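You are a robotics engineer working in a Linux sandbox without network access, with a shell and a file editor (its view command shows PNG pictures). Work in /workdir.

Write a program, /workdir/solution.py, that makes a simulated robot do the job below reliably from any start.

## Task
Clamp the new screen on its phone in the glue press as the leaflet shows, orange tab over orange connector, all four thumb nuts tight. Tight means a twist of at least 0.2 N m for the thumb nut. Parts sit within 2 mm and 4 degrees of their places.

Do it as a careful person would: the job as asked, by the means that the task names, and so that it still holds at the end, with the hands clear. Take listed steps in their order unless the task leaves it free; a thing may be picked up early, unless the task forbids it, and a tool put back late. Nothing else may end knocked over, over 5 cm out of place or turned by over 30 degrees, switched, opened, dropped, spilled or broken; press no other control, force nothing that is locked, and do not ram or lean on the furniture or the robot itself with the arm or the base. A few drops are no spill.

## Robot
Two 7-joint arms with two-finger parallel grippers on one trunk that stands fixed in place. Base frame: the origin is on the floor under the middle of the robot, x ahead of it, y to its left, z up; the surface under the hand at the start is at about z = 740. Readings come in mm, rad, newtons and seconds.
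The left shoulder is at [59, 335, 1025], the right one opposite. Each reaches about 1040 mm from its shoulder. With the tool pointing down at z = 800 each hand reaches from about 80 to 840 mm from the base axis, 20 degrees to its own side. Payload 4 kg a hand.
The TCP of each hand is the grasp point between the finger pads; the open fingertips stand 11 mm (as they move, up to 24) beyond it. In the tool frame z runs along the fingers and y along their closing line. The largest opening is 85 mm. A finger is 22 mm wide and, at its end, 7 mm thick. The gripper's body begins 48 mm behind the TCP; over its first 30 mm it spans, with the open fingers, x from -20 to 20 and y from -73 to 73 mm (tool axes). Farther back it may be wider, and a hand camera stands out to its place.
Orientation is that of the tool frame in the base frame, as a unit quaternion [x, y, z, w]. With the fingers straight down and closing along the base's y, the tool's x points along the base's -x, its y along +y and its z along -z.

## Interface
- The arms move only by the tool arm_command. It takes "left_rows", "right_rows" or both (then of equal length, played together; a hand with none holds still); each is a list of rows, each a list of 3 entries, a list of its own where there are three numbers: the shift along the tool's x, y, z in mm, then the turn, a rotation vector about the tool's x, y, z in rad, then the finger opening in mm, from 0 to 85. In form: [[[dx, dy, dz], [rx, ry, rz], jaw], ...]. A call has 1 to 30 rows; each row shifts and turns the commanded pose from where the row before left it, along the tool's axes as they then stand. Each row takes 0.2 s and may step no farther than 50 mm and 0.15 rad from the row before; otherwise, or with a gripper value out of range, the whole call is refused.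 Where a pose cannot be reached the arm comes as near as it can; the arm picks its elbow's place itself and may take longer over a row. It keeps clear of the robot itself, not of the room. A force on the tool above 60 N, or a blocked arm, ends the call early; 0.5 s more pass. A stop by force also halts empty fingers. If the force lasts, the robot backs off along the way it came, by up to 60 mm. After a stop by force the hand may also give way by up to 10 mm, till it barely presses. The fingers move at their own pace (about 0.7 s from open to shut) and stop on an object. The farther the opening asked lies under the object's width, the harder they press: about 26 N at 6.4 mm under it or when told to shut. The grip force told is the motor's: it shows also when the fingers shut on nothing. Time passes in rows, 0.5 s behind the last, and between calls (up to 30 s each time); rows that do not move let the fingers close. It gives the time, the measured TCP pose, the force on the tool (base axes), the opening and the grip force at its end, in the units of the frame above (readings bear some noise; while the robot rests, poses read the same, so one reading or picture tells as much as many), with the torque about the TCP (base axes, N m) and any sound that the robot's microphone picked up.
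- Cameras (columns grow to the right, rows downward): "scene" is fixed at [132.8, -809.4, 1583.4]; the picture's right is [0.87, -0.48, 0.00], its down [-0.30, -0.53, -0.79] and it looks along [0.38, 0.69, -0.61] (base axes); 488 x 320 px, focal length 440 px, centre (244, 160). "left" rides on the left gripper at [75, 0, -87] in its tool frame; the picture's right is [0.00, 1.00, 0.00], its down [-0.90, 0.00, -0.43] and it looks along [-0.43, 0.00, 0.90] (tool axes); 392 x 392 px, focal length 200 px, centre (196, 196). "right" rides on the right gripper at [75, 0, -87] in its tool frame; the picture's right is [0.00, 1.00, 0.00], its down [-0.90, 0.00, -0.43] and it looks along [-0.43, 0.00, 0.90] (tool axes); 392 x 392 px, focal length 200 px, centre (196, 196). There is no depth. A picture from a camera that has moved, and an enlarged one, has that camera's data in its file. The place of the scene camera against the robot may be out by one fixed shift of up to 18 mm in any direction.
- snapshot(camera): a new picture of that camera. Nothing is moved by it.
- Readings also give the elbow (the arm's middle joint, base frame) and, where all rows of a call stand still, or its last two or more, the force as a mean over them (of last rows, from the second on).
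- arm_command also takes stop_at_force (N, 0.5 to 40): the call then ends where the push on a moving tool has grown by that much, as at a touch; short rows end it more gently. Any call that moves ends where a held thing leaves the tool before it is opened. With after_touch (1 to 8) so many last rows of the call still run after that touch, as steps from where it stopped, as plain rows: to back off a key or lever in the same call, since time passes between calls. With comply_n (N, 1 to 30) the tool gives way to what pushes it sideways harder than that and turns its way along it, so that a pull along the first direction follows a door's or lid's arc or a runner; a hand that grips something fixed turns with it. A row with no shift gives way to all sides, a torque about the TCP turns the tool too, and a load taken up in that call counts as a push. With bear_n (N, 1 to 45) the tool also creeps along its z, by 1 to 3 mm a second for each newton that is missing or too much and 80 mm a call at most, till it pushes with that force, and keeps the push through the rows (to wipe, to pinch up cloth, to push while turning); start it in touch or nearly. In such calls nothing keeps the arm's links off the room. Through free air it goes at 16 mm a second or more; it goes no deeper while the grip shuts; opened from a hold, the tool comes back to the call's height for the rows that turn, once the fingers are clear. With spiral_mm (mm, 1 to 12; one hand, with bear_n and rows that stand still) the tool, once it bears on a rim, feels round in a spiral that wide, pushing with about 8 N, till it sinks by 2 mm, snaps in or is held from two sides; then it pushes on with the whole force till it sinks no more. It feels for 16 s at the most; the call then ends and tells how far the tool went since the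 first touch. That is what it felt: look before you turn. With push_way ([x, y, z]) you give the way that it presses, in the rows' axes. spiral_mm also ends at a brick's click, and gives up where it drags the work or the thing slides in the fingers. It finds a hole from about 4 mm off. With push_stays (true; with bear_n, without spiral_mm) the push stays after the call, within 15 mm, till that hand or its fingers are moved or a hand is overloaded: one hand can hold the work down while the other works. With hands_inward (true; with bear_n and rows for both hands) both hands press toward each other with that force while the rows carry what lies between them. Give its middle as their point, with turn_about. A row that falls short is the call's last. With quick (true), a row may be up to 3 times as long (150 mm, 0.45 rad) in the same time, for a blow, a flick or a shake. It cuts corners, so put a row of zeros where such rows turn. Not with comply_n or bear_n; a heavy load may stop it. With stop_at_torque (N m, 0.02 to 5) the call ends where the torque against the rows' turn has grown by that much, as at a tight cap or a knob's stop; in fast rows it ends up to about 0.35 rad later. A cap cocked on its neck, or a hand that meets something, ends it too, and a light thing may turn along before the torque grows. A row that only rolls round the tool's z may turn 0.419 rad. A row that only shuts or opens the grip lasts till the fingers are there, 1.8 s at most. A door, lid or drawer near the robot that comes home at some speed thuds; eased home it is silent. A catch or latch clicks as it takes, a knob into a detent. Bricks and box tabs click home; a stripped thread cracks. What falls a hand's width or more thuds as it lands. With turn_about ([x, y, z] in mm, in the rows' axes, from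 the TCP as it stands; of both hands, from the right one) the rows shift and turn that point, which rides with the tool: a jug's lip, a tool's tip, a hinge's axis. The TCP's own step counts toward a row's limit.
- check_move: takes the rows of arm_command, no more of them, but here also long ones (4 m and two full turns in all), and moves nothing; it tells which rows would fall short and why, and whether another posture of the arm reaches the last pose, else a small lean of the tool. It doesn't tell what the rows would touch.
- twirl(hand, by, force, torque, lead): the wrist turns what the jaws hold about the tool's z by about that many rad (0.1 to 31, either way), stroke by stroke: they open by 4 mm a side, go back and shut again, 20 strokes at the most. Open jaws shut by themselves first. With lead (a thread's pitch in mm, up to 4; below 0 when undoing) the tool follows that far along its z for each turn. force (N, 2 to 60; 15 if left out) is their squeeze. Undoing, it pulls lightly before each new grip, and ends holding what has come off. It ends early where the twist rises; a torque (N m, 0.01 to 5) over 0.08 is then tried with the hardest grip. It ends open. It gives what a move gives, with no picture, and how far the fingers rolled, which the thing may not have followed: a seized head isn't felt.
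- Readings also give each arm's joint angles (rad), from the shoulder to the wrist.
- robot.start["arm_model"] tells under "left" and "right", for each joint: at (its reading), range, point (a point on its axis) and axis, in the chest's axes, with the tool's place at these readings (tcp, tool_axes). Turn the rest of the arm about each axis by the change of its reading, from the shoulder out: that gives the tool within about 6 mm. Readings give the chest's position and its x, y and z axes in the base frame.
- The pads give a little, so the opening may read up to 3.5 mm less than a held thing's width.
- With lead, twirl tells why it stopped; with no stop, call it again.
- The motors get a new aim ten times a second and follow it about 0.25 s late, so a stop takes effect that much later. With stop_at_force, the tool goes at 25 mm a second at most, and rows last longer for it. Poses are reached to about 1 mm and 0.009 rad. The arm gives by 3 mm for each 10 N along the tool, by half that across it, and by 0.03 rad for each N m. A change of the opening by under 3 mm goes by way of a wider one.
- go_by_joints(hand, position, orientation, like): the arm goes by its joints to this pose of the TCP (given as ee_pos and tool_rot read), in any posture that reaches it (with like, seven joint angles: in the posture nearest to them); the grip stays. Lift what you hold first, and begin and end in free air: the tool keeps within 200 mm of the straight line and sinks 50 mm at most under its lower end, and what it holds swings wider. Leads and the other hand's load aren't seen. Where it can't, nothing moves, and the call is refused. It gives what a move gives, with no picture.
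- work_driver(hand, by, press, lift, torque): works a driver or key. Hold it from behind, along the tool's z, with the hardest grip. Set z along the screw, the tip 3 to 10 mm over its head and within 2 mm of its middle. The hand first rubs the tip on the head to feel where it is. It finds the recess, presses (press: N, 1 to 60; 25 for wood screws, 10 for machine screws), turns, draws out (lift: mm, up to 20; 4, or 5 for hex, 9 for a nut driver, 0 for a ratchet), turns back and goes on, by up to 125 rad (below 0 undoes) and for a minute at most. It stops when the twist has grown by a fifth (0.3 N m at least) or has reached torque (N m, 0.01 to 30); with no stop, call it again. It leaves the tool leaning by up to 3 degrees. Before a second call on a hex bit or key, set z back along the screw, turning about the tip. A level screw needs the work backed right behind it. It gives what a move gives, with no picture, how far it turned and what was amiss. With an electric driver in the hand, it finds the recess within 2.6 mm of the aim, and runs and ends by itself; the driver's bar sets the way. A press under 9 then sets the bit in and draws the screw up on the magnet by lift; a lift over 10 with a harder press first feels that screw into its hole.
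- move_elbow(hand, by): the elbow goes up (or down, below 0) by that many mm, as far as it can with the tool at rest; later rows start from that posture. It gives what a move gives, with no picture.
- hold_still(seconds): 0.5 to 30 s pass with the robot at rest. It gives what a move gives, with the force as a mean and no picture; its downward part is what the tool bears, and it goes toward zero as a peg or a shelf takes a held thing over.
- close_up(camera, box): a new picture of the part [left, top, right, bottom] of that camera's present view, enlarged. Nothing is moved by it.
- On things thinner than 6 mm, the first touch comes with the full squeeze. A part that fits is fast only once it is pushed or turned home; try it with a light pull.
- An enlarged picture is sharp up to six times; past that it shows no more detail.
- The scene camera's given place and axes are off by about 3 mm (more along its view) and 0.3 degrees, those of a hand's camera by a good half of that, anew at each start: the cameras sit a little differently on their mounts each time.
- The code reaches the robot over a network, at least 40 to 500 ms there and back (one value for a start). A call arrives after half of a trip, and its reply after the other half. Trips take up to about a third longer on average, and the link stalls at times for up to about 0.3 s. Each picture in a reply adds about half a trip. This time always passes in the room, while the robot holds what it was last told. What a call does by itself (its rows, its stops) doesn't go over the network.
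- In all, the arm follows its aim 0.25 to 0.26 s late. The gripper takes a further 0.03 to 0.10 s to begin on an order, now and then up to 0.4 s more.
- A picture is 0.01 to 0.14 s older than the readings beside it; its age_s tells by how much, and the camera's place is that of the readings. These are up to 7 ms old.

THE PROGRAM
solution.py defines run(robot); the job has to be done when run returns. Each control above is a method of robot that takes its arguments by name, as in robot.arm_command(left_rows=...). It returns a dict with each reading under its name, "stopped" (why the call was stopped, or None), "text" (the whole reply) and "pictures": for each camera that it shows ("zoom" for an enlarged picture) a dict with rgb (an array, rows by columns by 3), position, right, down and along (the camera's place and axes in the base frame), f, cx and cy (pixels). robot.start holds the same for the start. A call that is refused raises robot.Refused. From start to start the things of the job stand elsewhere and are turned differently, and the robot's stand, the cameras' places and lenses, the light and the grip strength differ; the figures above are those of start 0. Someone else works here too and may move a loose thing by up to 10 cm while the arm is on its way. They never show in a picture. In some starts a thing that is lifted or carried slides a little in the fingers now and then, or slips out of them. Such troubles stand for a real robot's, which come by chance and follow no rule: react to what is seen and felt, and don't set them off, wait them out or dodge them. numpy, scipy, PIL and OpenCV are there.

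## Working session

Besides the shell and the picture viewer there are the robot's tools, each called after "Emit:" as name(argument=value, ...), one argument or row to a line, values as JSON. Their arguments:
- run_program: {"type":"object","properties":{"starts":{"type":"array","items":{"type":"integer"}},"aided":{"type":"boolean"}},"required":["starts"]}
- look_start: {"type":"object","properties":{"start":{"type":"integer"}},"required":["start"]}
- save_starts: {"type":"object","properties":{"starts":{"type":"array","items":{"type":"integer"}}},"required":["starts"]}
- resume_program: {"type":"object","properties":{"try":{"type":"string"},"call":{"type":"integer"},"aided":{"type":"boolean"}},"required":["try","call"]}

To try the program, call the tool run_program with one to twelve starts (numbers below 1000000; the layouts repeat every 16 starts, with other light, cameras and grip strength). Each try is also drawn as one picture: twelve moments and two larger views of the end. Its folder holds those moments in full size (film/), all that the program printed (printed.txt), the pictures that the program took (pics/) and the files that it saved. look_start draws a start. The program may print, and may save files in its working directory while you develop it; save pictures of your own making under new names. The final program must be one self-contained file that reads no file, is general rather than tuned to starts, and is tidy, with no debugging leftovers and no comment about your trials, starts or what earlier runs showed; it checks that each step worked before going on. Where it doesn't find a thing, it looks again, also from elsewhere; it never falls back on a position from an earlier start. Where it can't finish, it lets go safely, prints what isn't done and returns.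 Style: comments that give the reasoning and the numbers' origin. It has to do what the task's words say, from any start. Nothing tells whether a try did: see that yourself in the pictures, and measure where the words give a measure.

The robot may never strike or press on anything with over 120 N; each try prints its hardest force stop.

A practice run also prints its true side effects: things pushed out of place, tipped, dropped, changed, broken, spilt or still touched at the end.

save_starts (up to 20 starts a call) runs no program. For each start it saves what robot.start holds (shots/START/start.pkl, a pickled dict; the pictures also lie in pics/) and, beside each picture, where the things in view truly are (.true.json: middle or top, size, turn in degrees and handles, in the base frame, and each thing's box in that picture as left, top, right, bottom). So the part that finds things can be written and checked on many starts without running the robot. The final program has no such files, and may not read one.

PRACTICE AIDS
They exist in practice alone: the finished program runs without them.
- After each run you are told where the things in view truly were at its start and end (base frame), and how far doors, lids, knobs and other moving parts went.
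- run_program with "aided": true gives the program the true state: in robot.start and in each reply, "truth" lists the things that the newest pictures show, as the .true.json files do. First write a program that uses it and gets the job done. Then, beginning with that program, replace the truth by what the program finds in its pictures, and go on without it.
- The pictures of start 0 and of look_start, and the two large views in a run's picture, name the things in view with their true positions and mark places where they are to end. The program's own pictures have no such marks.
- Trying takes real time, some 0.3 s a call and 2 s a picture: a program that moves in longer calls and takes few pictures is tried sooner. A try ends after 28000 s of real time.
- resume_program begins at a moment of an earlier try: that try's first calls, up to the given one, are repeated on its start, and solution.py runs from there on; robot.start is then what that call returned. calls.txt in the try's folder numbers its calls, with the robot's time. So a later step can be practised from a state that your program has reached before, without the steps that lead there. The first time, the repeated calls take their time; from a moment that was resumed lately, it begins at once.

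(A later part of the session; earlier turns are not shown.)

```bash
cd /workdir; cat dev/p4_plan.py dev/hooks.py dev/build.py dev/pr.sh dev/off.py
```

```text
# ------------------------------------------------------------------------------------------------
# What is known of the bench
# ------------------------------------------------------------------------------------------------

# Doubts about a pose, along and about the part's own axes.
ANY_POSE = (8, 8, 5, 0.1, 0.1, 0.1)
AT_REST = (8, 8, 0.02, 1e-4, 1e-4, 0.1)
SEEN = 0.55  # a part counts as seen where this share of its edges fits


class Bench:
    def __init__(self):
        self.table = 740.0  # roughly; a touch on the press tells it exactly
        self.press = self.board = None
        self.loose, self.placed = [], []
        self.room = self.bare = None  # maps: distance from tall things, and from all but bare bench

    @property
    def parts(self):
        return [part for part in (self.press, self.board) if part] + self.loose + self.placed

    @property
    def top(self):
        """The height of the highest thing that a hand has to pass over."""
        return max(part.top for part in self.parts)

    def on_press(self, height, stud=(0, 0)):
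        return self.press.pose @ level_pose(*stud, height)

    def place(self, part):
        self.loose.remove(part)
        self.placed.append(part)

    def missing(self):
        """The kinds of which fewer parts are known than the job needs."""
        known = [part.kind for part in self.loose + self.placed]
        return [kind for kind, count in NEEDED.items() if known.count(kind) < count]

    def surface_under(self, kind, points):
        """The heights at which a kind of part is borne at these places."""
        heights = np.full(len(points), self.table)
        for below in (self.board, self.press, *self.placed):
            if below and not below.kind.round:
                # What is not yet in the phone lies on its rim.
                rise = MOULD_FLOOR if below.kind is MOULD else below.kind.size[2]
                if below is self.board and kind in (PHONE, SCREEN):
                    rise = PEDESTAL_HEIGHT
                heights[below.beside(points)[0] < 0] = below.pose[2, 3] + rise
        return heights

    def resting(self, kind, flat):
        """How a part lies at this place: as low as all under it allows. So the mould may lie
        aslant, with one end on the parts board. The outermost 2 mm are too doubtful to count."""
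        x, y = (0, 0) if kind.round else np.array(kind.size[:2]) / 2 - 2
        spots = filled(block((-x, x), (-y, y), (0, 0)), 4)
        heights = self.surface_under(kind, carry(flat, spots)) - flat[2, 3]
        if np.ptp(heights) == 0:
            return raised(flat, heights[0])
        along, across, z = linprog(UP, -(spots + UP), -heights, bounds=(None, None)).x
        return nudged(flat, (0, 0, z, across, -along, 0))

    def locate(self, kind, views, guess, reach, margin=0.08):
        """Fits a part's pose, and returns it with the share of edges that fit. The part is taken
        to rest on what is known, which is more exact, unless a free pose fits better by the margin."""
        # A round part's turn is free, so the grips tried can be parallel to the press's sides.
        flat = level_pose(*guess[:3, 3], yaw_of(self.press.pose if kind.round else guess))
        rest, rest_share = fit(kind, views, self.resting(kind, flat), AT_REST, reach)
        # The phone's rim confuses the screen's edges too much to tell its height.
        on_phone = kind is SCREEN and self.placed and apart(rest, self.press.pose) < 6
        if rest_share > 1 - margin or on_phone:
            return rest, rest_share
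        free, free_share = fit(kind, views, flat if kind.round else guess, ANY_POSE, reach)
        sunk = Part(kind, free).corners()[:, 2].min() < self.table - 3
        better = free_share > rest_share + margin and not sunk
        return (free, free_share) if better else (rest, rest_share)

    def find_press(self, views):
        for _, guess in search(PRESS, views, self.table + BASE_HEIGHT)[:3]:
            pose, share = fit(PRESS, views, guess, AT_REST, 5)
            if share > 0.1:
                # The leaflet shows the orange ends at the right, which is towards -y.
                self.press = Part(PRESS, pose @ level_pose(yaw=np.pi * (pose[1, 0] > 0)))
                return

    def find_loose(self, views):
        """Looks for each part that isn't known, large ones first: the orange tab would pass for a
        buffer and the plate's knob for a nut, but they lie inside the outlines found before."""
        for score, guess in search(BOARD, views, self.table)[:1]:
            if score > 0.6:
                self.board = Part(BOARD, fit(BOARD, views, guess, AT_REST)[0])
        for kind in self.missing():
            if kind.round and self.room is None:
                self.draw_maps(views)
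            heights = [self.table, self.table + PEDESTAL_HEIGHT]
            if kind in (PHONE, SCREEN):
                heights.reverse()
            # It may also have fallen on the press.
            for height in (*heights, *self.surface_under(kind, self.press.pose[None, :3, 3])):
                if kind in self.missing():
                    self.find(kind, views, height)
        if self.room is None:
            self.draw_maps(views)

    def find(self, kind, views, height):
        for score, guess in search(kind, views, height):
            if score < 0.45 or kind not in self.missing():
                break
            if not self.taken(kind, guess):
                best = sorted(views, key=lambda view: -self.sees(view, Part(kind, guess)))[:3]
                pose, share = self.locate(kind, best, guess, 6, margin=0.4)
                if share > 0.45 and not self.taken(kind, pose):
                    self.loose.append(Part(kind, pose))

    @staticmethod
    def sees(view, part):
        """How well a view shows a part: how much of it, and how near."""
        return view.shows(view.project(part.corners())).mean() - apart(view.pose, part.pose) / 1000

    def taken(self, kind, pose):
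        """Whether what seems a part at this pose is rather a piece of something known."""
        if kind.round and look_up(self.room, pose[:3, 3]) < -10:
            return True
        for other in self.loose + self.placed:
            if other.kind is kind or (other.kind is PLATE and kind is NUT):
                if apart(other.pose, pose) < 0.8 * kind.size[1]:
                    return True
            elif other.kind in (PHONE, SCREEN) and (kind.round or other in self.loose):
                if other.beside(pose[:3, 3])[0] < 3:
                    return True
        return False

    def draw_maps(self, views):
        """All that is neither blue bench, dark floor nor a known part is taken to be tall: the
        wall, the leaflet on its stand, the rack, and whatever no view shows."""
        def distance_from(area):
            return cv2.distanceTransform(1 - area.astype(np.uint8), cv2.DIST_L2, 3)

        rgb, points = top_view(views, self.table), map_points(self.table)
        lit = rgb.max(-1) > 0.25
        blue = likeness('blue', rgb) > 0.5
        strange = lit & ~blue | (rgb.max(-1) == 0)
        for part in self.parts:
            strange &= part.beside(points)[0] > 12
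        tall = cv2.morphologyEx(strange.astype(np.uint8), cv2.MORPH_CLOSE, np.ones((5, 5)))
        tall |= small_patches(1 - tall, 8000)  # the blue and black things printed in the leaflet
        tall = cv2.morphologyEx(tall, cv2.MORPH_OPEN, np.ones((33, 33)))  # wider than a nut
        self.room = distance_from(tall) - distance_from(1 - tall)
        self.bare = distance_from(cv2.medianBlur((~(lit & blue)).astype(np.uint8), 5))

    def free_spot(self, kind):
        """A clear place in front of the robot, where both hands reach straight down."""
        spots = np.array(list(product(range(380, 640, 10), range(-200, 210, 10), [self.table])))
        gaps = np.min([part.beside(spots)[0] for part in self.parts] + [look_up(self.bare, spots)], 0)
        gaps = np.minimum(gaps, np.hypot(*kind.size[:2]) / 2 + 45)
        best = np.argmax(gaps - 0.02 * np.linalg.norm(spots - (540, 0, self.table), axis=1))
        return level_pose(*spots[best], yaw_of(self.press.pose))

    def around(self, part, pose):
        """What a hand must keep off when it holds the part at this pose. The stack that the part
        lies on is no such thing: its layers are made to be gripped where they lie."""
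        gaps = {other: other.beside(pose[:3, 3])[0] for other in self.parts if other is not part}
        return [other for other, gap in gaps.items()
                if gap < 100 and not (gap < 0 and other in self.placed)]

    def crowding(self, points, obstacles):
        """The cost of having the hand's points where they are; infinite if they touch a thing."""
        gaps = np.array([part.clearance(points) for part in obstacles]
                        + [4 * (points[:, 2].min() - self.table + 2)])
        if gaps.min() < 1:
            return np.inf
        tall = look_up(self.room, points).min()
        return 0.08 * (np.maximum(6 - gaps, 0) ** 2).sum() + 0.05 * max(25 - tall, 0)


# ------------------------------------------------------------------------------------------------
# Choosing hand and grip. Costs only rank the choices; 1 is about as bad as a lean of 8 degrees.
# ------------------------------------------------------------------------------------------------

FINGER_ROOM = 10.0  # the fingers come and go with 5 mm to spare on each side
WORKING_LEAN, MOST_LEAN = np.radians([20, 30])  # at the press, and to fetch a part from far out
FIRST_SWING = 0.7   # a nut is set on with room to turn it by twice this angle


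@lru_cache(maxsize=None)
def holds(kind, most_lean):
    """The ways to grip a kind of part, as (cost, the tool's pose in the part's frame). The tool
    may lean about the line along which its fingers close, so that the pads stay upright."""
    by_middle = kind.round or kind is PLATE  # a round thing is gripped, from any side
    headings = np.arange(0, 2 * np.pi, np.pi / 12) if by_middle else (0, np.pi)
    leans = np.arange(0 if by_middle else -most_lean, most_lean + 0.01, np.radians(5))
    shifts = (0, -4, 4) if by_middle else (0, -10, 10, -20, 20)
    ways = []
    for heading, lean, shift, lift in product(headings, leans, shifts, (0, 1.2)[:2 - kind.round]):
        # The height sets the fingertips' lower corner at kind.tips.
        height = tip_reach(kind.grip) * np.cos(lean) + FINGER_HALF_WIDTH * abs(np.sin(lean))
        # A leaning pad meets the part nearer to that corner; half of this is made up for.
        slant = (height - 5) * np.tan(lean) / 2
        if by_middle and abs(shift - slant) > 7:
            continue
        hold = tool_pose((shift + slant, 0, kind.tips + lift + height), 0, (0, lean, 0))
        cost = 7 * abs(lean) + abs(shift) * (0.12 if by_middle else 0.03) + lift
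        ways.append((cost, level_pose(yaw=heading) @ hold))
    return ways


def awkwardness(arm, tool, slack=0):
    """The cost of a pose for an arm; infinite where the arm doesn't get there."""
    over_the_middle = -arm.side * tool[1, 3]
    short = arm.stretch(raised(tool, 15)) - (REACH - 3)  # each mm of it tips the tool by 0.2 degrees
    if short > slack or over_the_middle > 220 or not LEAST_ROLL <= arm.roll_at(tool) <= MOST_ROLL:
        return np.inf
    past_bounds = arm.past_bounds(tool)
    if past_bounds > 0:
        return np.inf
    inward = -tool[:2, 2] @ (tool[:2, 3] - arm.shoulder[:2]) / apart(tool, pose_of(arm.shoulder))
    # An inward lean swings the elbow out.
    return (0.002 * over_the_middle + 10 * max(inward, 0) + 0.4 * max(short, 0)
            + 0.04 * max(past_bounds + 25, 0))


def rolled(arm, pose, hold, roll):
    """A round part's pose, turned about the vertical so that the tool that holds it has this roll."""
    turn = rotation((roll - arm.roll_at(pose @ hold)) * UP)
    return pose_of(pose[:3, 3], turn @ pose[:3, :3])


@dataclass
class Plan:
    cost: float
    arm: Arm
    part: Part
    hold: np.ndarray  # the tool's pose in the part's frame
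    goal: np.ndarray  # the part's pose at the end


def best_plan(bench, arms, part, goal, start=None, obstacles=()):
    """The easiest way to bring a part to a goal with one grip, or None."""
    kind, options = part.kind, []
    start = part.pose if start is None else start
    onto_press = goal[2, 3] > bench.table + 1
    swing = FIRST_SWING if kind is NUT and onto_press else 0
    for arm, (cost, hold) in product(arms, holds(kind, WORKING_LEAN if onto_press else MOST_LEAN)):
        pick = start @ hold
        cost += awkwardness(arm, pick, slack=12)
        if cost == np.inf:
            continue
        if kind.round:  # with the camera on the far side, a lean is outward
            ends = [rolled(arm, goal, hold, np.pi + swing)]
            cost += np.inf if arm.stretch(rolled(arm, goal, hold, np.pi - swing) @ hold) > REACH else 0
        else:
            ends = [goal @ level_pose(yaw=yaw) for yaw in np.arange(0, 6, kind.period)]
        for end in ends:
            rolls = arm.roll, arm.roll_at(pick), arm.roll_at(end @ hold)
            # The orange end is best seen from the camera's side, the tool's +x.
            seen_badly = kind in (PHONE, SCREEN) and hold[0, 0] < 0
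            total = cost + awkwardness(arm, end @ hold) + 0.1 * abs(np.diff(rolls)).sum() + seen_badly
            options.append(Plan(total, arm, part, hold, end))

    # Clearance takes long to work out, so only for plans that can still win.
    points = hand_points(kind.grip + FINGER_ROOM, kind.grip)
    at_start, at_goal = [bench.around(part, pose) + list(obstacles) for pose in (start, goal)]
    if kind is SCREEN:  # where it lies on the phone, the fingertips have to stay over the rim
        at_start += [layer for layer in bench.placed if layer.kind is PHONE]
    best = None
    for plan in sorted(options, key=lambda plan: plan.cost):
        if plan.cost >= (best.cost if best else np.inf):
            break
        plan.cost += bench.crowding(carry(start @ plan.hold, points), at_start)
        if plan.cost < (best.cost if best else np.inf):
            plan.cost += bench.crowding(carry(plan.goal @ plan.hold, points), at_goal)
        if plan.cost < (best.cost if best else np.inf):
            best = plan
    return best


def fingertip_at(arm, point, heading):
    """The tool's pose with its shut fingertips at a point, leaning as far as the reach asks."""
    tool = tool_pose(point + tip_reach(0) * UP, heading)
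    for _ in range(2):
        tool = arm.within_reach(tool)
        tips = carry(tool, [(a * FINGER_HALF_WIDTH, b * FINGER_THICKNESS, tip_reach(0))
                            for a, b in QUADRANTS])
        tool = shifted(tool, point - (*tips[:, :2].mean(0), tips[:, 2].min()))
    return tool


def best_pull(bench, arm, part):
    """For a flat part that lies too far out to be gripped: how to draw it nearer with the shut
    fingertips behind one of its sides. Returns the tool's first pose and the way, or None."""
    length, width, _ = part.kind.size
    outline = filled(block((-length / 2, length / 2), (-width / 2, width / 2), (1.5, 1.5)), 4)
    others = [other for other in bench.parts if other is not part]
    spot, home = bench.free_spot(part.kind), pose_of(arm.shoulder)
    choices = []
    for side_middle in np.array([(length, 0, 0), (-length, 0, 0), (0, width, 0), (0, -width, 0)]) / 2:
        behind = carry(part.pose, side_middle)
        out = (behind - part.pose[:3, 3]) * (1, 1, 0) / np.linalg.norm(side_middle)
        headings = yaw_of(part.pose) + np.arange(4) * np.pi / 2
        heading = min(headings, key=lambda h: abs(wrapped(h - arm.bearing(behind) - np.pi)))
        # The fingertips are 11 mm to their side, and come down with 6 mm to spare.
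        first = fingertip_at(arm, behind + 17 * out + 2 * UP, heading)
        for way in range(0, 100, 6):
            moved = shifted(part.pose, -way * out)
            gain = apart(part.pose, home) - apart(moved, home)
            if (gain < 0 or min(other.clearance(carry(moved, outline)) for other in others) < 2 or
                    bench.crowding(carry(shifted(first, -way * out), hand_points(0, 0)), others) > 9):
                break
            if gain > 5:  # best is a place where it can be gripped, else the nearest
                plan = best_plan(bench, [arm], part, spot, start=moved)
                choices.append((plan.cost + way / 100 if plan else 100 - gain / 10, first, -way * out))
    return min(choices, key=lambda choice: choice[0])[1:] if choices else None



# ================= development hooks (never in the final file) =================
import pickle, time as _time, traceback, os, base64
np.set_printoptions(precision=2, suppress=True, linewidth=200)
DEV = dict(calls=0, t=0.0, step='', log=[], t0=_time.time())
def _sh(p): return f'{p[:3,3]} yaw {np.degrees(yaw_of(p)):.2f} tilt {np.degrees(p[:2,2])}'
class _Robot:
    def __init__(s, r): s.r = r; s.start = r.start; s.Refused = r.Refused
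    def __getattr__(s, n):
        f = getattr(s.r, n)
        def g(**k):
            DEV['calls'] += 1
            rep = f(**k)
            if 'time_s' in rep: DEV['t'] = rep['time_s']
            if n not in ('close_up', 'snapshot'):
                h = k.get('hand') or ('left' if 'left_rows' in k else 'right')
                o = {a: b for a, b in k.items() if not a.endswith('rows')}
                rows = k.get(h + '_rows', [])
                st = rep['stopped']
                if VERBOSE or (st and 'as much as was asked' not in st) or n != 'arm_command':
                    print(f"    #{DEV['calls']} t{DEV['t']:.1f} {n[:6]} {h[0]} n{len(rows)} {o} p{np.array(rep[h+'_ee_pos'])} w{rep[h+'_grip_width']} g{rep[h+'_grip_force']} F{np.array(rep[h+'_contact_force'])} T{np.array(rep[h+'_wrist_torque'])} el{np.round(rep[h+'_elbow'])} q7 {rep[h+'_joint angles'][6]}", (st or '')[:110], {a: b for a, b in rep.items() if not a.startswith(('left', 'right', 'chest', 'time_s', 'text', 'stopped', 'pictures', 'truth'))} or '')
            return rep
        return g
_follow = Arm.follow_aim
def follow_aim(self, changes, cut):
    a = self.aim
    for c in changes: a = nudged(a, c)
    if VERBOSE > 1: print('        err', self.pose[:3, 3] - a[:3, 3], change_between(a, self.pose)[3:] * 1e3)
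    _follow(self, changes, cut)
Arm.follow_aim = follow_aim
_close_up = Arm.close_up
def close_up(self, box):
    v = _close_up(self, box); v.n = DEV['calls']; v.hand = self.name
    return v
Arm.close_up = close_up
_fit = fit
def fit(kind, views, guess, spread, reach=7.0):
    pose, share = _fit(kind, views, guess, spread, reach)
    if VERBOSE or share < 0.7: print(f"   fit {kind.name} v{[v.n for v in views]} {_sh(pose)} share {share:.2f} moved {change_between(guess,pose)[:3]}")
    DEV['log'].append(dict(step=DEV['step'], kind=kind.name, views=[v.n for v in views], guess=guess, spread=spread, reach=reach, pose=pose, share=share))
    for v in views:
        if not getattr(v, 'saved', False):
            v.saved = True
            DEV.setdefault('views', {})[v.n] = dict(rgb=np.round(v.rgb * v.camera.level).astype(np.uint8), level=v.camera.level, focus=v.focus, centre=v.centre, stated=v.stated_tool, hidden=np.packbits(v.hidden), opening=v.opening, hand=v.hand)
    return pose, share
_best_plan = best_plan
def best_plan(bench, arms, part, goal, start=None, obstacles=()):
    p = _best_plan(bench, arms, part, goal, start, obstacles)
    if (VERBOSE or p is None) and start is None: print('   plan', part.kind.name, part.pose[:2,3], p and f'{p.arm.name} cost {p.cost:.2f} lean {np.degrees(np.linalg.norm(lean_of(p.hold))):.0f} hold {p.hold[:3,3]} rolls {p.arm.roll_at(part.pose@p.hold):.2f} {p.arm.roll_at(p.goal@p.hold):.2f}')
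    return p
_touch = Job.touch
def touch(self, arm, spot, heading):
    h = _touch(self, arm, spot, heading); print('   touched', round(h - spot[2], 2)); return h
Job.touch = touch
_KINDS = {k.name: k for k in (PRESS, BOARD, *NEEDED)}
def _state(job):
    b = job.bench; pk = lambda p: p and (p.kind.name, p.pose)
    d = {k: v for k, v in vars(job).items() if k not in ('robot', 'arms', 'left', 'right', 'bench', 'active', 'carrying')}
    return dict(job=d, table=b.table, press=pk(b.press), board=pk(b.board), loose=[pk(p) for p in b.loose], placed=[pk(p) for p in b.placed],
                room=None if b.room is None else np.clip(b.room, -100, 100)[::2, ::2].astype(np.int8), bare=None if b.bare is None else np.clip(b.bare, -100, 120)[::2, ::2].astype(np.int8),
                active=job.active and job.active.name, arms=[dict(jaw=a.jaw, cam=dict(vars(a.camera)), lens={k: (v[:, :1, :1] if k == 'rgb' else v) for k, v in a.lens.items()}) for a in job.arms], calls=DEV['calls'])
def _restore(job, s):
    b = job.bench; up = lambda p: p and Part(_KINDS[p[0]], p[1])
    vars(job).update(s['job']); b.table = s['table']; b.press = up(s['press']); b.board = up(s['board']); b.loose = [up(p) for p in s['loose']]; b.placed = [up(p) for p in s['placed']]
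    big = lambda m: None if m is None else np.kron(m, np.ones((2, 2)))
    b.room, b.bare = big(s['room']), big(s['bare'])
    job.active = s['active'] and getattr(job, s['active'])
    for a, d in zip(job.arms, s['arms']): a.jaw = d['jaw']; vars(a.camera).update(d['cam'])
    DEV['calls'] = s['calls']
_steps = Job.steps
STATES = {}
def _dump(job):
    pickle.dump(dict(log=DEV['log'], views=DEV.get('views', {}), states=STATES, cams={a.name: dict(vars(a.camera)) for a in job.arms}), open('log.pkl', 'wb'))
def steps(self):
    DEV['job'] = self
    if RESUME: _restore(self, RESUME[1])
    for i, (name, step) in enumerate(_steps(self)):
        if RESUME and i < RESUME[0]: continue
        if i > UNTIL: return
        def wrapped_step(i=i, name=name, step=step):
            DEV['step'] = f'{i} {name}'; STATES.setdefault(i, _state(self))
            print(f"== {i} {name} call {DEV['calls']} t {DEV['t']:.0f} real {_time.time()-DEV['t0']:.0f} cpu {_time.process_time():.0f}")
            try:
                r = step()
            except Trouble as e:
                print('  TROUBLE', e, 'call', DEV['calls']); raise
            STATES[i + 1] = _state(self)
            if i == 0:
                print('  table', round(self.bench.table, 2), 'mounts', [change_between(NOMINAL_MOUNT, a.camera.mount) * [1, 1, 1, 1e3, 1e3, 1e3] for a in self.arms], 'wall', self.left.wall)
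                for p in self.bench.parts: print('  ', p.kind.name, _sh(p.pose))
            elif self.bench.placed and i < 15: print('   ->', self.bench.placed[-1].kind.name, change_between(self.bench.press.pose, self.bench.placed[-1].pose)[:3], _sh(self.bench.placed[-1].pose))
            return r
        yield name, wrapped_step
Job.steps = steps
_run = run
def run(robot):
    if RESUME and 'left' not in robot.start.get('pictures', {}):
        robot.start['pictures'] = {n: dict(d['lens'], rgb=np.zeros((392, 392, 3))) for n, d in zip(('left', 'right'), RESUME[1]['arms'])}
    try:
        _run(_Robot(robot))
    except Exception:
        print(traceback.format_exc()[-1500:])
    finally:
        print(f"END call {DEV['calls']} t {DEV['t']:.0f} real {_time.time()-DEV['t0']:.0f}")
        if 'job' in DEV: _dump(DEV['job'])
"""build.py final | dev [v=1] [until=N] [resume=runs/xxx:step] [extra=file]"""
import sys,pickle,base64,zlib,glob
o=dict(a.split('=') for a in sys.argv[2:])
src=''.join(open(f'/workdir/dev/{p}.py').read() for p in('p1_model','p2_vision','p3_arm','p4_plan','p5_job'))
if sys.argv[1]=='dev':
    src+=f"\nVERBOSE={o.get('v',0)}\nUNTIL={o.get('until',999)}\nRESUME=None\n"
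    if 'resume' in o:
        run,step=o['resume'].split(':'); run=glob.glob(f'/workdir/runs/{run}*')[0]
        st=pickle.load(open(run+'/log.pkl','rb'))['states'][int(step)]
        src+=f"import pickle,base64,zlib\nRESUME=({step},pickle.loads(zlib.decompress(base64.b64decode({base64.b64encode(zlib.compress(pickle.dumps(st)))!r}))))\n"
        print('resume',run,'call',st['calls'])
    if 'extra' in o: src+=open(o['extra']).read()
    src+=open('/workdir/dev/hooks.py').read()
open('/workdir/solution.py','w').write(src)
compile(src,'solution.py','exec')
print(len(src.splitlines()),'lines')
#!/bin/bash
# pr.sh run from to : compact print
sed -E "s/arm_co //; s/\{'stop_at_force': ([0-9.]+)\}/f\1/; s/ el\[[^]]*\] q7 [-0-9.]+//; s/stopped in row/ROW/; s/\((left|right) hand\): the force on the tool changed.*//; s/ +/ /g; s/ \{\}//" /workdir/runs/$1*/printed.txt | sed -n "$2,$3p" | cut -c1-${4:-170}
# offline access to a run's views and states
import sys,pickle,time,glob; sys.path.insert(0,'/workdir'); sys.path.insert(0,'/workdir/dev')
exec(''.join(open(f'/workdir/dev/{p}.py').read() for p in('p1_model','p2_vision','p3_arm','p4_plan','p5_job')))
from PIL import Image
from mont import mont
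np.set_printoptions(precision=2,suppress=True,linewidth=170)
KINDS={k.name:k for k in (PRESS,BOARD,*NEEDED)}
def show(p): return f'{p[:3,3]} yaw {np.degrees(yaw_of(p)):.2f} tilt {np.degrees(p[:2,2])}'
class Run:
    def __init__(s,name):
        s.dir=glob.glob(f'/workdir/runs/{name}*')[0]; s.d=pickle.load(open(s.dir+'/log.pkl','rb')); s.log=s.d['log']; s.states=s.d['states']
        s.cams={}
        for h,c in s.d['cams'].items():
            s.cams[h]=Camera.__new__(Camera); vars(s.cams[h]).update(c)
    def view(s,n):
        d=s.d['views'][n]; v=View.__new__(View); v.camera=s.cams[d['hand']]; v.opening=d['opening']; v.rgb=d['rgb'].astype(np.float32)/np.float32(d['level'])
        v.focus=d['focus']; v.centre=d['centre']; v.stated_tool=d['stated']; v.n=n
        v.hidden=np.unpackbits(d['hidden'])[:v.rgb.shape[0]*v.rgb.shape[1]].reshape(v.rgb.shape[:2]); return v
    def bench(s,i):
        st=s.states[i]; b=Bench(); up=lambda p:p and Part(KINDS[p[0]],p[1])
        b.table=st['table']; b.press=up(st['press']); b.board=up(st['board']); b.loose=[up(p) for p in st['loose']]; b.placed=[up(p) for p in st['placed']]
        big=lambda m:None if m is None else np.kron(m,np.ones((2,2)))
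        b.room,b.bare=big(st['room']),big(st['bare']); return b
    def last_fit(s,n): return [l for l in s.log if l['views'][-1]==n][-1]
def overlay(view,kind=None,pose=None,k=1,gamma=.8):
    im=(255*np.clip(view.rgb*view.camera.level/255,0,1)**gamma).astype(np.uint8)
    im[view.hidden>0]=(im[view.hidden>0]*.8+[40,0,40]).astype(np.uint8)
    im=cv2.resize(im,None,fx=k,fy=k,interpolation=cv2.INTER_CUBIC)
    for e in (kind.edges if kind else []):
        s=sight(e,view,pose,.9)
        for u,m in zip(s.pixels,s.misses(pose)): cv2.circle(im,tuple(int(x) for x in np.round((u+.5)*k-.5)),1,(0,255,0) if abs(m)<.25 else (255,0,0),-1)
    cv2.putText(im,str(view.n),(4,14),0,.5,(255,255,0),1)
    return Image.fromarray(im)
def sheet(run,ns,cols=3,k=1,out='/workdir/pics/m1.png'):
    ims=[]
    for n in ns:
        l=run.last_fit(n); ims.append(overlay(run.view(n),KINDS[l['kind']],l['pose'],k))
    mont(ims,out,cols,1)
if __name__=='__main__' and len(sys.argv)>3 and sys.argv[1]=='sheet':
    sheet(Run(sys.argv[2]),[int(a) for a in sys.argv[5:]],int(sys.argv[3]),float(sys.argv[4]))
```

```bash
cd /workdir; for s in 16 23 25; do echo "--- $s"; grep -n "== \|TROUBLE\|touched" runs/016_start$s/printed.txt | cut -c1-120 | head -40; done
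```

```text
--- 16
1:== 0 look the bench over call 0 t 0 real 2 cpu 2
18:   touched -0.16
56:== 1 put the mould into the press call 27 t 57 real 180 cpu 27
174:== 2 put the phone into the mould call 132 t 208 real 355 cpu 35
207:== 3 lay the screen on the phone call 160 t 243 real 404 cpu 37
226:  TROUBLE the left arm was stopped in row 5 (left hand): the held thing left the tool; the commanded pose is now the
246:== 3 lay the screen on the phone call 186 t 291 real 476 cpu 52
262:  TROUBLE the screen is not in the fingers call 197
282:== 3 lay the screen on the phone call 209 t 343 real 536 cpu 64
308:  TROUBLE the screen is not in the fingers call 231
329:== 3 lay the screen on the phone call 243 t 404 real 615 cpu 75
345:  TROUBLE the screen is not in the fingers call 255
365:== 3 lay the screen on the phone call 267 t 453 real 675 cpu 85
378:  TROUBLE the screen is not in the fingers call 276
398:== 3 lay the screen on the phone call 288 t 500 real 733 cpu 100
413:  TROUBLE the screen is not in the fingers call 299
--- 23
1:== 0 look the bench over call 0 t 0 real 1 cpu 2
19:   touched -0.07
56:== 1 put the mould into the press call 28 t 63 real 207 cpu 29
94:== 2 put the phone into the mould call 59 t 127 real 281 cpu 32
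108:  TROUBLE the left arm was stopped in row 2 (left hand): the held thing left the tool; the commanded pose is now the
129:== 2 put the phone into the mould call 81 t 165 real 345 cpu 45
159:== 3 lay the screen on the phone call 106 t 215 real 397 cpu 47
205:  TROUBLE the screen is not seen in its place call 148
225:== 3 lay the screen on the phone call 160 t 282 real 495 cpu 60
230:  TROUBLE the screen is no longer where it was call 163
249:== 3 lay the screen on the phone call 174 t 319 real 553 cpu 74
265:  TROUBLE the screen is not in the fingers call 186
285:== 3 lay the screen on the phone call 198 t 375 real 618 cpu 87
305:  TROUBLE the screen is not in the fingers call 214
327:== 3 lay the screen on the phone call 226 t 435 real 694 cpu 99
330:  TROUBLE the screen cannot be gripped where it lies call 226
349:== 3 lay the screen on the phone call 237 t 461 real 729 cpu 110
370:  TROUBLE the screen is not in the fingers call 254
--- 25
1:== 0 look the bench over call 0 t 0 real 2 cpu 2
20:   touched -0.27
57:== 1 put the mould into the press call 29 t 74 real 187 cpu 27
76:  TROUBLE the left arm was stopped in row 6 (left hand): the held thing left the tool; the commanded pose is now the 
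98:== 1 put the mould into the press call 54 t 143 real 272 cpu 41
113:  TROUBLE the left arm was stopped in row 1 (left hand): the held thing left the tool; the commanded pose is now the
135:== 1 put the mould into the press call 75 t 192 real 327 cpu 54
176:== 2 put the phone into the mould call 109 t 253 real 393 cpu 57
192:  TROUBLE the left arm was stopped in row 1 (left hand): the held thing left the tool; the commanded pose is now the
213:== 2 put the phone into the mould call 133 t 298 real 460 cpu 73
242:== 3 lay the screen on the phone call 157 t 355 real 517 cpu 76
283:  TROUBLE the screen is not seen in its place call 192
303:== 3 lay the screen on the phone call 204 t 427 real 619 cpu 88
320:  TROUBLE the screen is not in the fingers call 217
340:== 3 lay the screen on the phone call 229 t 484 real 683 cpu 98
353:  TROUBLE the screen is not in the fingers call 238
373:== 3 lay the screen on the phone call 250 t 537 real 755 cpu 113
388:  TROUBLE the screen is not in the fingers call 261
408:== 3 lay the screen on the phone call 273 t 595 real 836 cpu 131
424:  TROUBLE the screen is not in the fingers call 285
444:== 3 lay the screen on the phone call 297 t 663 real 917 cpu 146
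459:  TROUBLE the screen is not in the fingers call 308
```

```bash
cd /workdir; bash dev/pr.sh 016_start16 207 262 220; echo; bash dev/pr.sh 016_start23 159 230 200
```

```text
== 3 lay the screen on the phone call 160 t 243 real 404 cpu 37
 plan screen [550.24 316.61] left cost -0.77 lean 0 hold [-0. 0. 20.74] rolls 1.59 1.92
 #161 t246.4 l n2 p[672.6 99.2 860.7] w58.8 g0.0 F[-0.1 0.4 -0.9] T[-0.02 0.02 0. ] 
 #162 t249.1 l n6 p[552.9 318.2 860.3] w58.8 g0.2 F[-0.6 -0.6 0. ] T[0. 0.01 0. ] 
 fit screen v[163] [549.92 315.72 752.54] yaw -90.39 tilt [-0. -0.] share 0.92 moved [ 0.89 -0.31 0. ]
 plan screen [549.92 315.72] left cost -0.80 lean 0 hold [-0. 0. 20.74] rolls 1.59 1.92
 #164 t254.8 l n17 f6.0 p[551.1 315.8 780. ] w58.8 g0.1 F[-0.6 0.2 -0.3] T[-0.01 0.02 0.04] 
 fit screen v[163, 165] [549.91 315.46 752.53] yaw -90.35 tilt [-0. 0.] share 0.88 moved [ 0.27 -0.01 -0. ]
 fit screen v[163, 165] [549.92 315.62 752.26] yaw -90.35 tilt [-0.16 0. ] share 0.88 moved [ 0.1 0.01 -0.28]
 fit screen v[165] [549.96 315.36 752.42] yaw -90.34 tilt [ 0. -0.02] share 0.84 moved [ 0.09 0.05 -0.11]
 #166 t257.6 l n3 f4 p[549.1 314.9 772.1] w58.8 g0.2 F[ 0.5 -0.1 -0.1] T[ 0. -0.01 0.01] 
 #167 t258.7 l n1 f3 p[548.8 315.2 772.4] w58.8 g0.1 F[-1. 0.6 -0.4] T[-0.01 -0.05 -0.01] 
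 #168 t259.6 l n1 f3 p[550. 314.6 773. ] w58.8 g0.1 F[0.6 0.7 0.1] T[0.02 0.01 0.03] 
 #169 t260.5 l n1 f3 p[550.2 315.3 772.8] w58.8 g0.1 F[ 0.8 -0.3 0.4] T[ 0. -0.02 -0.04] 
 #170 t261.6 l n1 p[550.2 315.3 773.1] w50.9 g0.0 F[ 0.2 -0.3 -0.7] T[-0.03 -0.03 -0.01] 
 #171 t262.7 l n1 p[550.2 315.3 773. ] w48.8 g8.7 F[ 0.1 0. -0.5] T[0. 0.02 0. ] 
 #172 t263.9 l n1 p[550.2 315.3 773.1] w48.8 g22.8 F[ 0.7 0.5 -0.2] T[ 0.03 0.03 -0.02] 
 #173 t265.7 l n2 p[548.4 314.7 835. ] w48.8 g22.8 F[0. 1.7 0.5] T[-0.02 0.04 0.01] 
 #174 t267.7 l n5 p[676.3 169.4 835.9] w40.9 g0.0 F[-0.9 -0.1 -0.6] T[0. 0.02 0.02] ROW 5 (left hand): the held thing left the tool; the commanded pose is now the measured one 
 TROUBLE the left arm was ROW 5 (left hand): the held thing left the tool; the commanded pose is now the measured one call 174
lay the screen on the phone: the left arm was ROW 5 (left hand): the held thing left the tool; the commanded pose is now the measured one
 #175 t268.8 l n1 p[676.4 169.8 836. ] w48.6 g0.0 F[ 0.2 -0.6 0.2] T[-0.02 0.02 0.02] 
 #176 t270.2 l n1 p[675.8 169.9 861.8] w59.7 g0.2 F[ 0.8 0.6 -1.1] T[-0.02 0. -0.03] 
 #177 t275.6 l n22 p[ 634.9 274.4 1040.1] w59.7 g0.1 F[ 1.2 -0.5 0.3] T[0.03 0.04 0. ] 
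 #180 t279.1 l n7 p[ 637.6 -19.6 1042.4] w59.7 g0.0 F[-0.6 0.1 0. ] T[-0.01 0. -0.02] 
 #183 t284.2 l n11 p[387.7 370.2 999.9] w59.7 g0.2 F[ 0.2 0.8 -1.3] T[-0.02 0.01 0. ] 
 #184 t290.7 r n28 p[ 633.1 -314.2 1038.5] w60.1 g0.0 F[-0.3 -0.1 0.4] T[ 0.04 -0.02 0. ] 
 fit parts board v[178, 179, 181, 182, 185, 186] [639.72 315.69 739.84] yaw 89.60 tilt [-0. -0.] share 1.00 moved [ 0.69 0.28 -0. ]
 fit screen v[179, 182, 178] [683.39 178.53 762.51] yaw -88.83 tilt [0.24 9.3 ] share 0.68 moved [ 4.84 -0.57 -0. ]
 fit pressure pad v[181, 178, 179] [548.82 129.63 739.85] yaw 170.84 tilt [-0. -0.] share 0.91 moved [ 0.88 -0.16 0.01]
 fit press plate v[182, 186, 181] [ 683.25 -118.28 739.84] yaw 79.55 tilt [-0. 0.] share 0.85 moved [-1.49 0.99 -0. ]
 fit rubber buffer v[181, 182, 185] [590.75 -8.71 739.84] yaw -90.18 tilt [0. 0.] share 0.65 moved [ 0.96 -1. -0. ]
 fit rubber buffer v[181, 182, 185] [546.88 4.2 739.84] yaw -90.18 tilt [0. 0.] share 0.73 moved [-0.21 0.31 -0. ]
 fit rubber buffer v[181, 182, 179] [541.3 56.93 739.84] yaw -90.18 tilt [ 0. -0.] share 0.75 moved [ 0.06 0.3 -0. ]
 fit rubber buffer v[185, 186, 181] [ 645.99 -223.47 739.84] yaw -90.18 tilt [-0. -0.] share 1.00 moved [ 0.47 -0.01 -0. ]
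 fit thumb nut v[185, 186, 181] [ 487.05 -240.18 739.84] yaw -90.18 tilt [0. 0.] share 1.00 moved [ 0.18 0.65 -0. ]
 fit thumb nut v[178, 182, 181] [477.1 203.61 739.84] yaw -90.18 tilt [ 0. -0.] share 1.00 moved [ 1.39 -0.9 -0. ]
 fit thumb nut v[181, 182, 185] [671.15 -3.98 739.84] yaw -90.18 tilt [-0. -0.] share 0.79 moved [3.98 0.16 0. ]
 fit thumb nut v[179, 178, 182] [641.32 201.59 739.84] yaw -90.18 tilt [ 0. -0.] share 0.90 moved [2.41 1.33 0. ]
== 3 lay the screen on the phone call 186 t 291 real 476 cpu 52
 plan screen [683.39 178.53] left cost -0.21 lean 0 hold [-0. 0. 20.74] rolls 1.82 1.92
 #187 t306.4 r n8 p[ 348. -479.6 999.7] w60.5 g0.1 F[-0.1 0.8 0. ] T[0.04 0. 0. ] 
 #188 t312.6 l n27 p[685.8 182.3 863.6] w58.7 g0.1 F[-0.7 -0.2 0.2] T[0.01 0.01 0.03] 
 fit screen v[189] [683.6 175. 759.29] yaw -90.20 tilt [-0.39 18.86] share 0.81 moved [3.73 0.13 0. ]
 fit screen v[189] [683.02 176.5 763.44] yaw -89.37 tilt [ 0.93 14.07] share 0.81 moved [ 2.14 -0.42 0.59]
 plan screen [683.6 175. ] left cost 0.07 lean 5 hold [-0.74 0. 21.62] rolls 1.80 1.92
 #190 t315.1 l n2 p[684.9 182.2 861.9] w58.7 g0.1 F[ 0. -0.3 -0.1] T[0.04 0.02 0.04] 
 #191 t319.0 l n16 f6.0 p[683.5 180.7 785.2] w58.7 g0.0 F[ 0.4 -0.4 1. ] T[0. 0. 0.01] 
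 fit screen v[189, 192] [683.61 174.43 759.23] yaw -90.22 tilt [ 0.07 19.82] share 0.98 moved [ 0.62 0.02 -0. ]
 fit screen v[192] [683.59 174.34 759.38] yaw -90.25 tilt [ 0.09 19.97] share 0.98 moved [ 0.14 -0.02 0.11]
 #193 t322.1 l n3 f4 p[682.5 182.6 780.6] w58.7 g0.2 F[-0.3 0.6 0.4] T[0.02 0.02 0.01] 
 #194 t323.0 l n1 f3 p[683.9 182.9 779.9] w58.7 g0.1 F[ 0. -0.3 0. ] T[0.01 0.05 0.01] 
 #195 t324.1 l n1 p[683.4 182.5 779.5] w50.5 g0.0 F[ 0.3 -0.6 0.7] T[-0.04 0. 0. ] 
 #196 t325.2 l n1 p[683.6 182.8 780.3] w48.6 g9.0 F[-0.6 -0.1 2.1] T[-0.02 0. 0.01] 
 #197 t326.5 l n1 p[685.1 183.9 782.8] w43.0 g0.1 F[-0.6 1. 0.8] T[ 0.01 -0.05 -0.03] ROW 1 (left hand): the held thing left the tool; the commanded pose is now the measured one 
 TROUBLE the screen is not in the fingers call 197

== 3 lay the screen on the phone call 106 t 215 real 397 cpu 47
 plan screen [563.42 354.44] left cost -0.81 lean 0 hold [-0. 0. 20.74] rolls 1.45 1.93
 #107 t216.4 l n2 p[675.8 101.8 860.9] w58.3 g0.0 F[-0.3 -0.6 -0.7] T[-0.01 0.04 -0.03] 
 #108 t218.6 l n7 p[564.4 352.6 862. ] w58.3 g0.1 F[-0.4 0.8 0.3] T[ 0.02 -0.01 -0.02] 
 fit screen v[109] [563.02 353.83 752.62] yaw -94.22 tilt [ 0. -0.] share 1.00 moved [ 0.64 -0.35 0. ]
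 plan screen [563.02 353.83] left cost -0.86 lean 0 hold [-0. 0. 20.74] rolls 1.45 1.93
 #110 t223.3 l n17 f6.0 p[561.9 353.7 778.5] w58.3 g0.0 F[0.7 0.4 0.1] T[ 0.04 -0.04 0.04] 
 fit screen v[109, 111] [563. 353.93 752.63] yaw -94.23 tilt [ 0. -0.] share 0.98 moved [-0.09 -0.03 0. ]
 fit screen v[111] [562.98 354.05 752.65] yaw -94.23 tilt [-0. 0.] share 0.97 moved [-0.12 -0.03 0.02]
 #112 t225.5 l n3 f4 p[563.3 353.5 772.7] w58.3 g0.1 F[ 0.3 -0.5 -0.1] T[0. 0.03 0. ] 
 #113 t226.4 l n1 f3 p[562.2 354.1 772.5] w58.3 g0.2 F[-0.3 -0.4 -0.5] T[ 0.03 -0.02 -0.02] 
 #114 t227.4 l n1 f3 p[562.2 354. 772.6] w58.3 g0.1 F[ 0.2 -0.2 -0.6] T[0.01 0.03 0.02] 
 #115 t228.3 l n1 f3 p[562.2 354.1 773.6] w58.3 g0.1 F[0.3 0.4 0.3] T[0.02 0. 0. ] 
 #116 t229.3 l n1 f3 p[562.3 354.2 773.5] w58.3 g0.0 F[-0.2 0.3 -0.3] T[-0.01 0. -0.02] 
 #117 t230.2 l n1 f3 p[563.4 354.4 773.4] w58.3 g0.0 F[-0.2 0.6 0.2] T[ 0.02 -0.01 0.05] 
 #118 t231.2 l n1 f3 p[563.5 354.1 773.4] w58.3 g0.1 F[-0.3 0.6 -0.8] T[ 0. -0.02 0.02] 
 #119 t232.3 l n1 p[564.1 353.6 773.5] w50.3 g0.1 F[ 0.2 -0.1 -0.1] T[-0.01 0. -0.02] 
 #120 t233.4 l n1 p[564.1 353.6 773.6] w48.6 g13.8 F[-0.1 -1. 0.1] T[-0.02 -0.01 0. ] 
 #121 t234.5 l n1 p[564.1 353.6 773.7] w48.6 g28.7 F[ 0.5 -0.1 -0.3] T[ 0.01 -0.01 -0.01] 
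 #122 t235.7 l n2 p[563.6 352.5 836.7] w48.6 g28.2 F[ 0.6 0. -0.5] T[ 0.01 -0.02 0.03] 
 #123 t237.5 l n5 p[678.2 171.2 837.4] w48.6 g28.9 F[ 0.2 0. -0.3] T[-0.01 -0.02 -0.03] 
 fit phone v[124] [675.69 100.16 757.52] yaw -90.16 tilt [ 0.02 -0.2 ] share 1.00 moved [ 0.06 0.59 -0. ]
 #125 t239.8 l n2 p[676.1 99.9 836.5] w48.6 g28.5 F[ 0. 0.2 -0.4] T[0.01 0.01 0. ] 
 fit screen v[126] [676.55 100.43 815.36] yaw -90.01 tilt [-0.08 0.08] share 0.99 moved [-0.43 1.24 -0.04]
 #127 t243.3 l n7 f6.0 p[674.4 99.2 801.8] w48.6 g28.4 F[-0.1 0.2 -0.1] T[ 0.02 -0.03 -0.02] 
 fit screen v[128] [674.7 99.75 780.44] yaw -90.08 tilt [-0.1 0.08] share 0.92 moved [0.04 0.07 0.04]
 #129 t245.3 l n3 f6.0 p[675.1 98.7 789. ] w48.6 g28.1 F[ 0.1 0. -0.7] T[0.04 0.03 0.02] 
 #130 t247.2 l n9 f3.0 p[675.3 99.2 787.4] w48.6 g28.9 F[-0.5 0.3 0.9] T[-0.02 0.03 0. ] ROW 6 
 #131 t248.2 l n1 f6.0 p[675.3 99.2 787.4] w48.6 g28.3 F[0.2 0.5 1.3] T[ 0. -0.02 -0.01] 
 #132 t249.2 l n1 f3 p[675.6 100.1 787.7] w48.6 g28.6 F[0.4 0.1 0.5] T[-0.02 0.02 -0.01] 
 #133 t250.1 l n1 f3 p[674.3 100.4 788.4] w48.6 g28.5 F[-0.7 -0.2 -0.4] T[ 0.02 -0.02 0.02] 
 #134 t251.0 l n1 f3 p[675.7 99.8 787.6] w48.6 g28.7 F[ 0.9 -0.2 0. ] T[-0.02 0. 0. ] 
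 #135 t251.9 l n1 f3 p[675.6 99.8 787.7] w48.6 g28.4 F[ 0.9 0.7 -0.1] T[0. 0.02 0.02] 
 #136 t252.9 l n1 f3 p[675.3 99. 787.7] w48.6 g28.6 F[ 0.5 -0.3 -0.2] T[ 0.02 -0.01 0.01] 
 #137 t253.9 l n1 f3 p[675.2 99.7 787.9] w48.6 g28.6 F[-0.7 -0.4 -0.3] T[0.01 0.01 0. ] 
 #138 t254.9 l n1 f3 p[675.2 99.8 787.8] w48.6 g28.4 F[ 0.1 0.7 -0.2] T[ 0. -0.04 -0.01] 
 #139 t255.8 l n1 f3 p[676.2 99.4 787.7] w48.6 g28.8 F[ 0.6 -0.6 -0.7] T[-0.05 0.01 0.03] 
 #140 t256.8 l n1 f3 p[676.2 99.4 787.7] w48.6 g28.6 F[ 0.3 -0.1 -0.6] T[-0.02 0. 0.03] 
 #141 t257.7 l n1 f3 p[676.3 99.4 787.7] w48.6 g28.6 F[ 0.9 -0.2 -0.9] T[ 0.02 -0.02 0. ] 
 #142 t258.6 l n1 f3 p[676.3 99.4 787.7] w48.6 g28.7 F[-0.7 0. 0.7] T[-0.09 0.04 0.05] 
 #143 t259.6 l n1 f3 p[675.6 98.6 787.9] w48.6 g28.4 F[ 0.3 0.6 -0.7] T[-0.05 0.01 0.02] 
 #144 t260.5 l n1 f3 p[675.6 99.7 787.6] w48.6 g28.5 F[-0.3 -0.7 0.6] T[ 0. -0.03 -0.01] 
 #145 t261.4 l n1 f3 p[675.5 99.6 787.6] w48.6 g29.0 F[-0.2 -0.3 0.1] T[-0.02 0.01 -0.01] 
 #146 t262.6 l n1 p[675.4 99.7 787.7] w57.0 g0.0 F[ 0.5 0.1 -0.5] T[ 0.01 0. -0.03] 
 #147 t263.5 l n1 p[676. 99.3 798.4] w57.0 g0.0 F[ 0.9 -0.9 0.4] T[0.01 0.03 0.02] 
 fit screen v[148] [675.48 99.77 764.79] yaw -90.76 tilt [-0. -0.02] share 0.51 moved [ 0.39 -0.21 0.07]
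 TROUBLE the screen is not seen in its place call 148
lay the screen on the phone: the screen is not seen in its place
 #149 t265.2 l n1 p[676.2 99.3 798.4] w64.9 g0.2 F[ 0.2 -0.3 -0.9] T[0.02 0. 0.01] 
 #150 t266.5 l n2 p[673.2 98.5 860.6] w59.9 g0.0 F[ 0.1 -1. -0.6] T[ 0. -0.01 -0.03] 
 #151 t271.9 l n22 p[ 521.3 375.4 1039.6] w59.9 g0.0 F[-0.2 0.3 0.3] T[0.01 0.03 0.02] 
 #154 t275.5 l n7 p[ 518.6 82.2 1039.3] w59.9 g0.1 F[-0.5 1. -1. ] T[-0.02 0. -0.01] 
 #157 t279.4 l n8 p[391.8 369.7 998.4] w59.9 g0.0 F[ 0.1 -0.4 0.1] T[-0.01 0. 0. ] 
 #158 t281.9 r n8 p[ 520.2 -211.4 1036.9] w60.2 g0.0 F[-0.2 0. -0.5] T[ 0.02 -0.04 0. ] 
 fit parts board v[152, 153, 155, 156, 159, 160] [653.16 348.29 739.93] yaw 85.72 tilt [ 0. -0.] share 0.87 moved [-0.2 0.3 -0. ]
 fit screen v[156, 155, 159] [675.48 100.45 766.12] yaw -91.31 tilt [-0. 0.] share 0.62 moved [-3.95 -4.52 0. ]
 fit pressure pad v[156, 155, 153] [574.8 181.49 739.93] yaw 94.53 tilt [ 0. -0.] share 1.00 moved [-0.26 -0.43 0. ]
 fit press plate v[160, 156, 159] [778.77 -97.3 739.93] yaw 7.00 tilt [-0. -0.] share 0.99 moved [-2.2 -0.69 0. ]
 fit rubber buffer v[156, 153, 155] [739.75 215.29 739.93] yaw -89.93 tilt [-0. 0.] share 0.97 moved [ 0.04 -0.03 -0. ]
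 fit rubber buffer v[160, 159, 156] [ 671.73 -128.48 739.93] yaw -89.93 tilt [-0. 0.] share 0.94 moved [ 0.23 -0.52 -0. ]
 fit rubber buffer v[160, 159, 156] [ 621.47 -221.27 739.93] yaw -89.93 tilt [-0. 0.] share 0.92 moved [ 0.07 -0.13 -0. ]
 fit rubber buffer v[160, 156, 159] [581.19 -30.43 739.93] yaw -89.93 tilt [-0. -0.] share 0.94 moved [-0.57 0.2 0. ]
 fit thumb nut v[160, 159, 156] [ 756.09 -262.98 739.93] yaw -89.93 tilt [-0. 0.] share 0.73 moved [-1.03 -2.3 -0. ]
 fit thumb nut v[159, 160, 156] [ 526.55 -166.02 739.93] yaw -89.93 tilt [ 0. -0.] share 1.00 moved [-0.2 -0.11 0. ]
 fit thumb nut v[156, 155, 159] [757.42 38.51 739.93] yaw -89.93 tilt [ 0. -0.] share 0.90 moved [-0.51 -1.58 -0. ]
 fit thumb nut v[156, 155, 159] [531.21 25.23 739.93] yaw -89.93 tilt [-0. 0.] share 1.00 moved [ 2.77 -0.79 -0. ]
== 3 lay the screen on the phone call 160 t 282 real 495 cpu 60
 plan screen [675.48 100.45] left cost 1.85 lean 0 hold [-0. 0. 21.94] rolls 1.90 1.93
 #161 t295.5 r n8 p[ 347.7 -483.7 1002.3] w60.3 g0.0 F[ 0.8 -0.3 0.2] T[ 0.02 -0.02 0.02] 
 #162 t301.8 l n27 p[675.2 99.7 861.4] w58.3 g0.0 F[-0.7 0.2 0. ] T[ 0.03 -0.02 -0.01] 
 fit screen v[163] [674.94 99.71 766.12] yaw -90.27 tilt [ 0. -0.] share 0.47 moved [ 0.76 -0.52 0. ]
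 TROUBLE the screen is no longer where it was call 163
```

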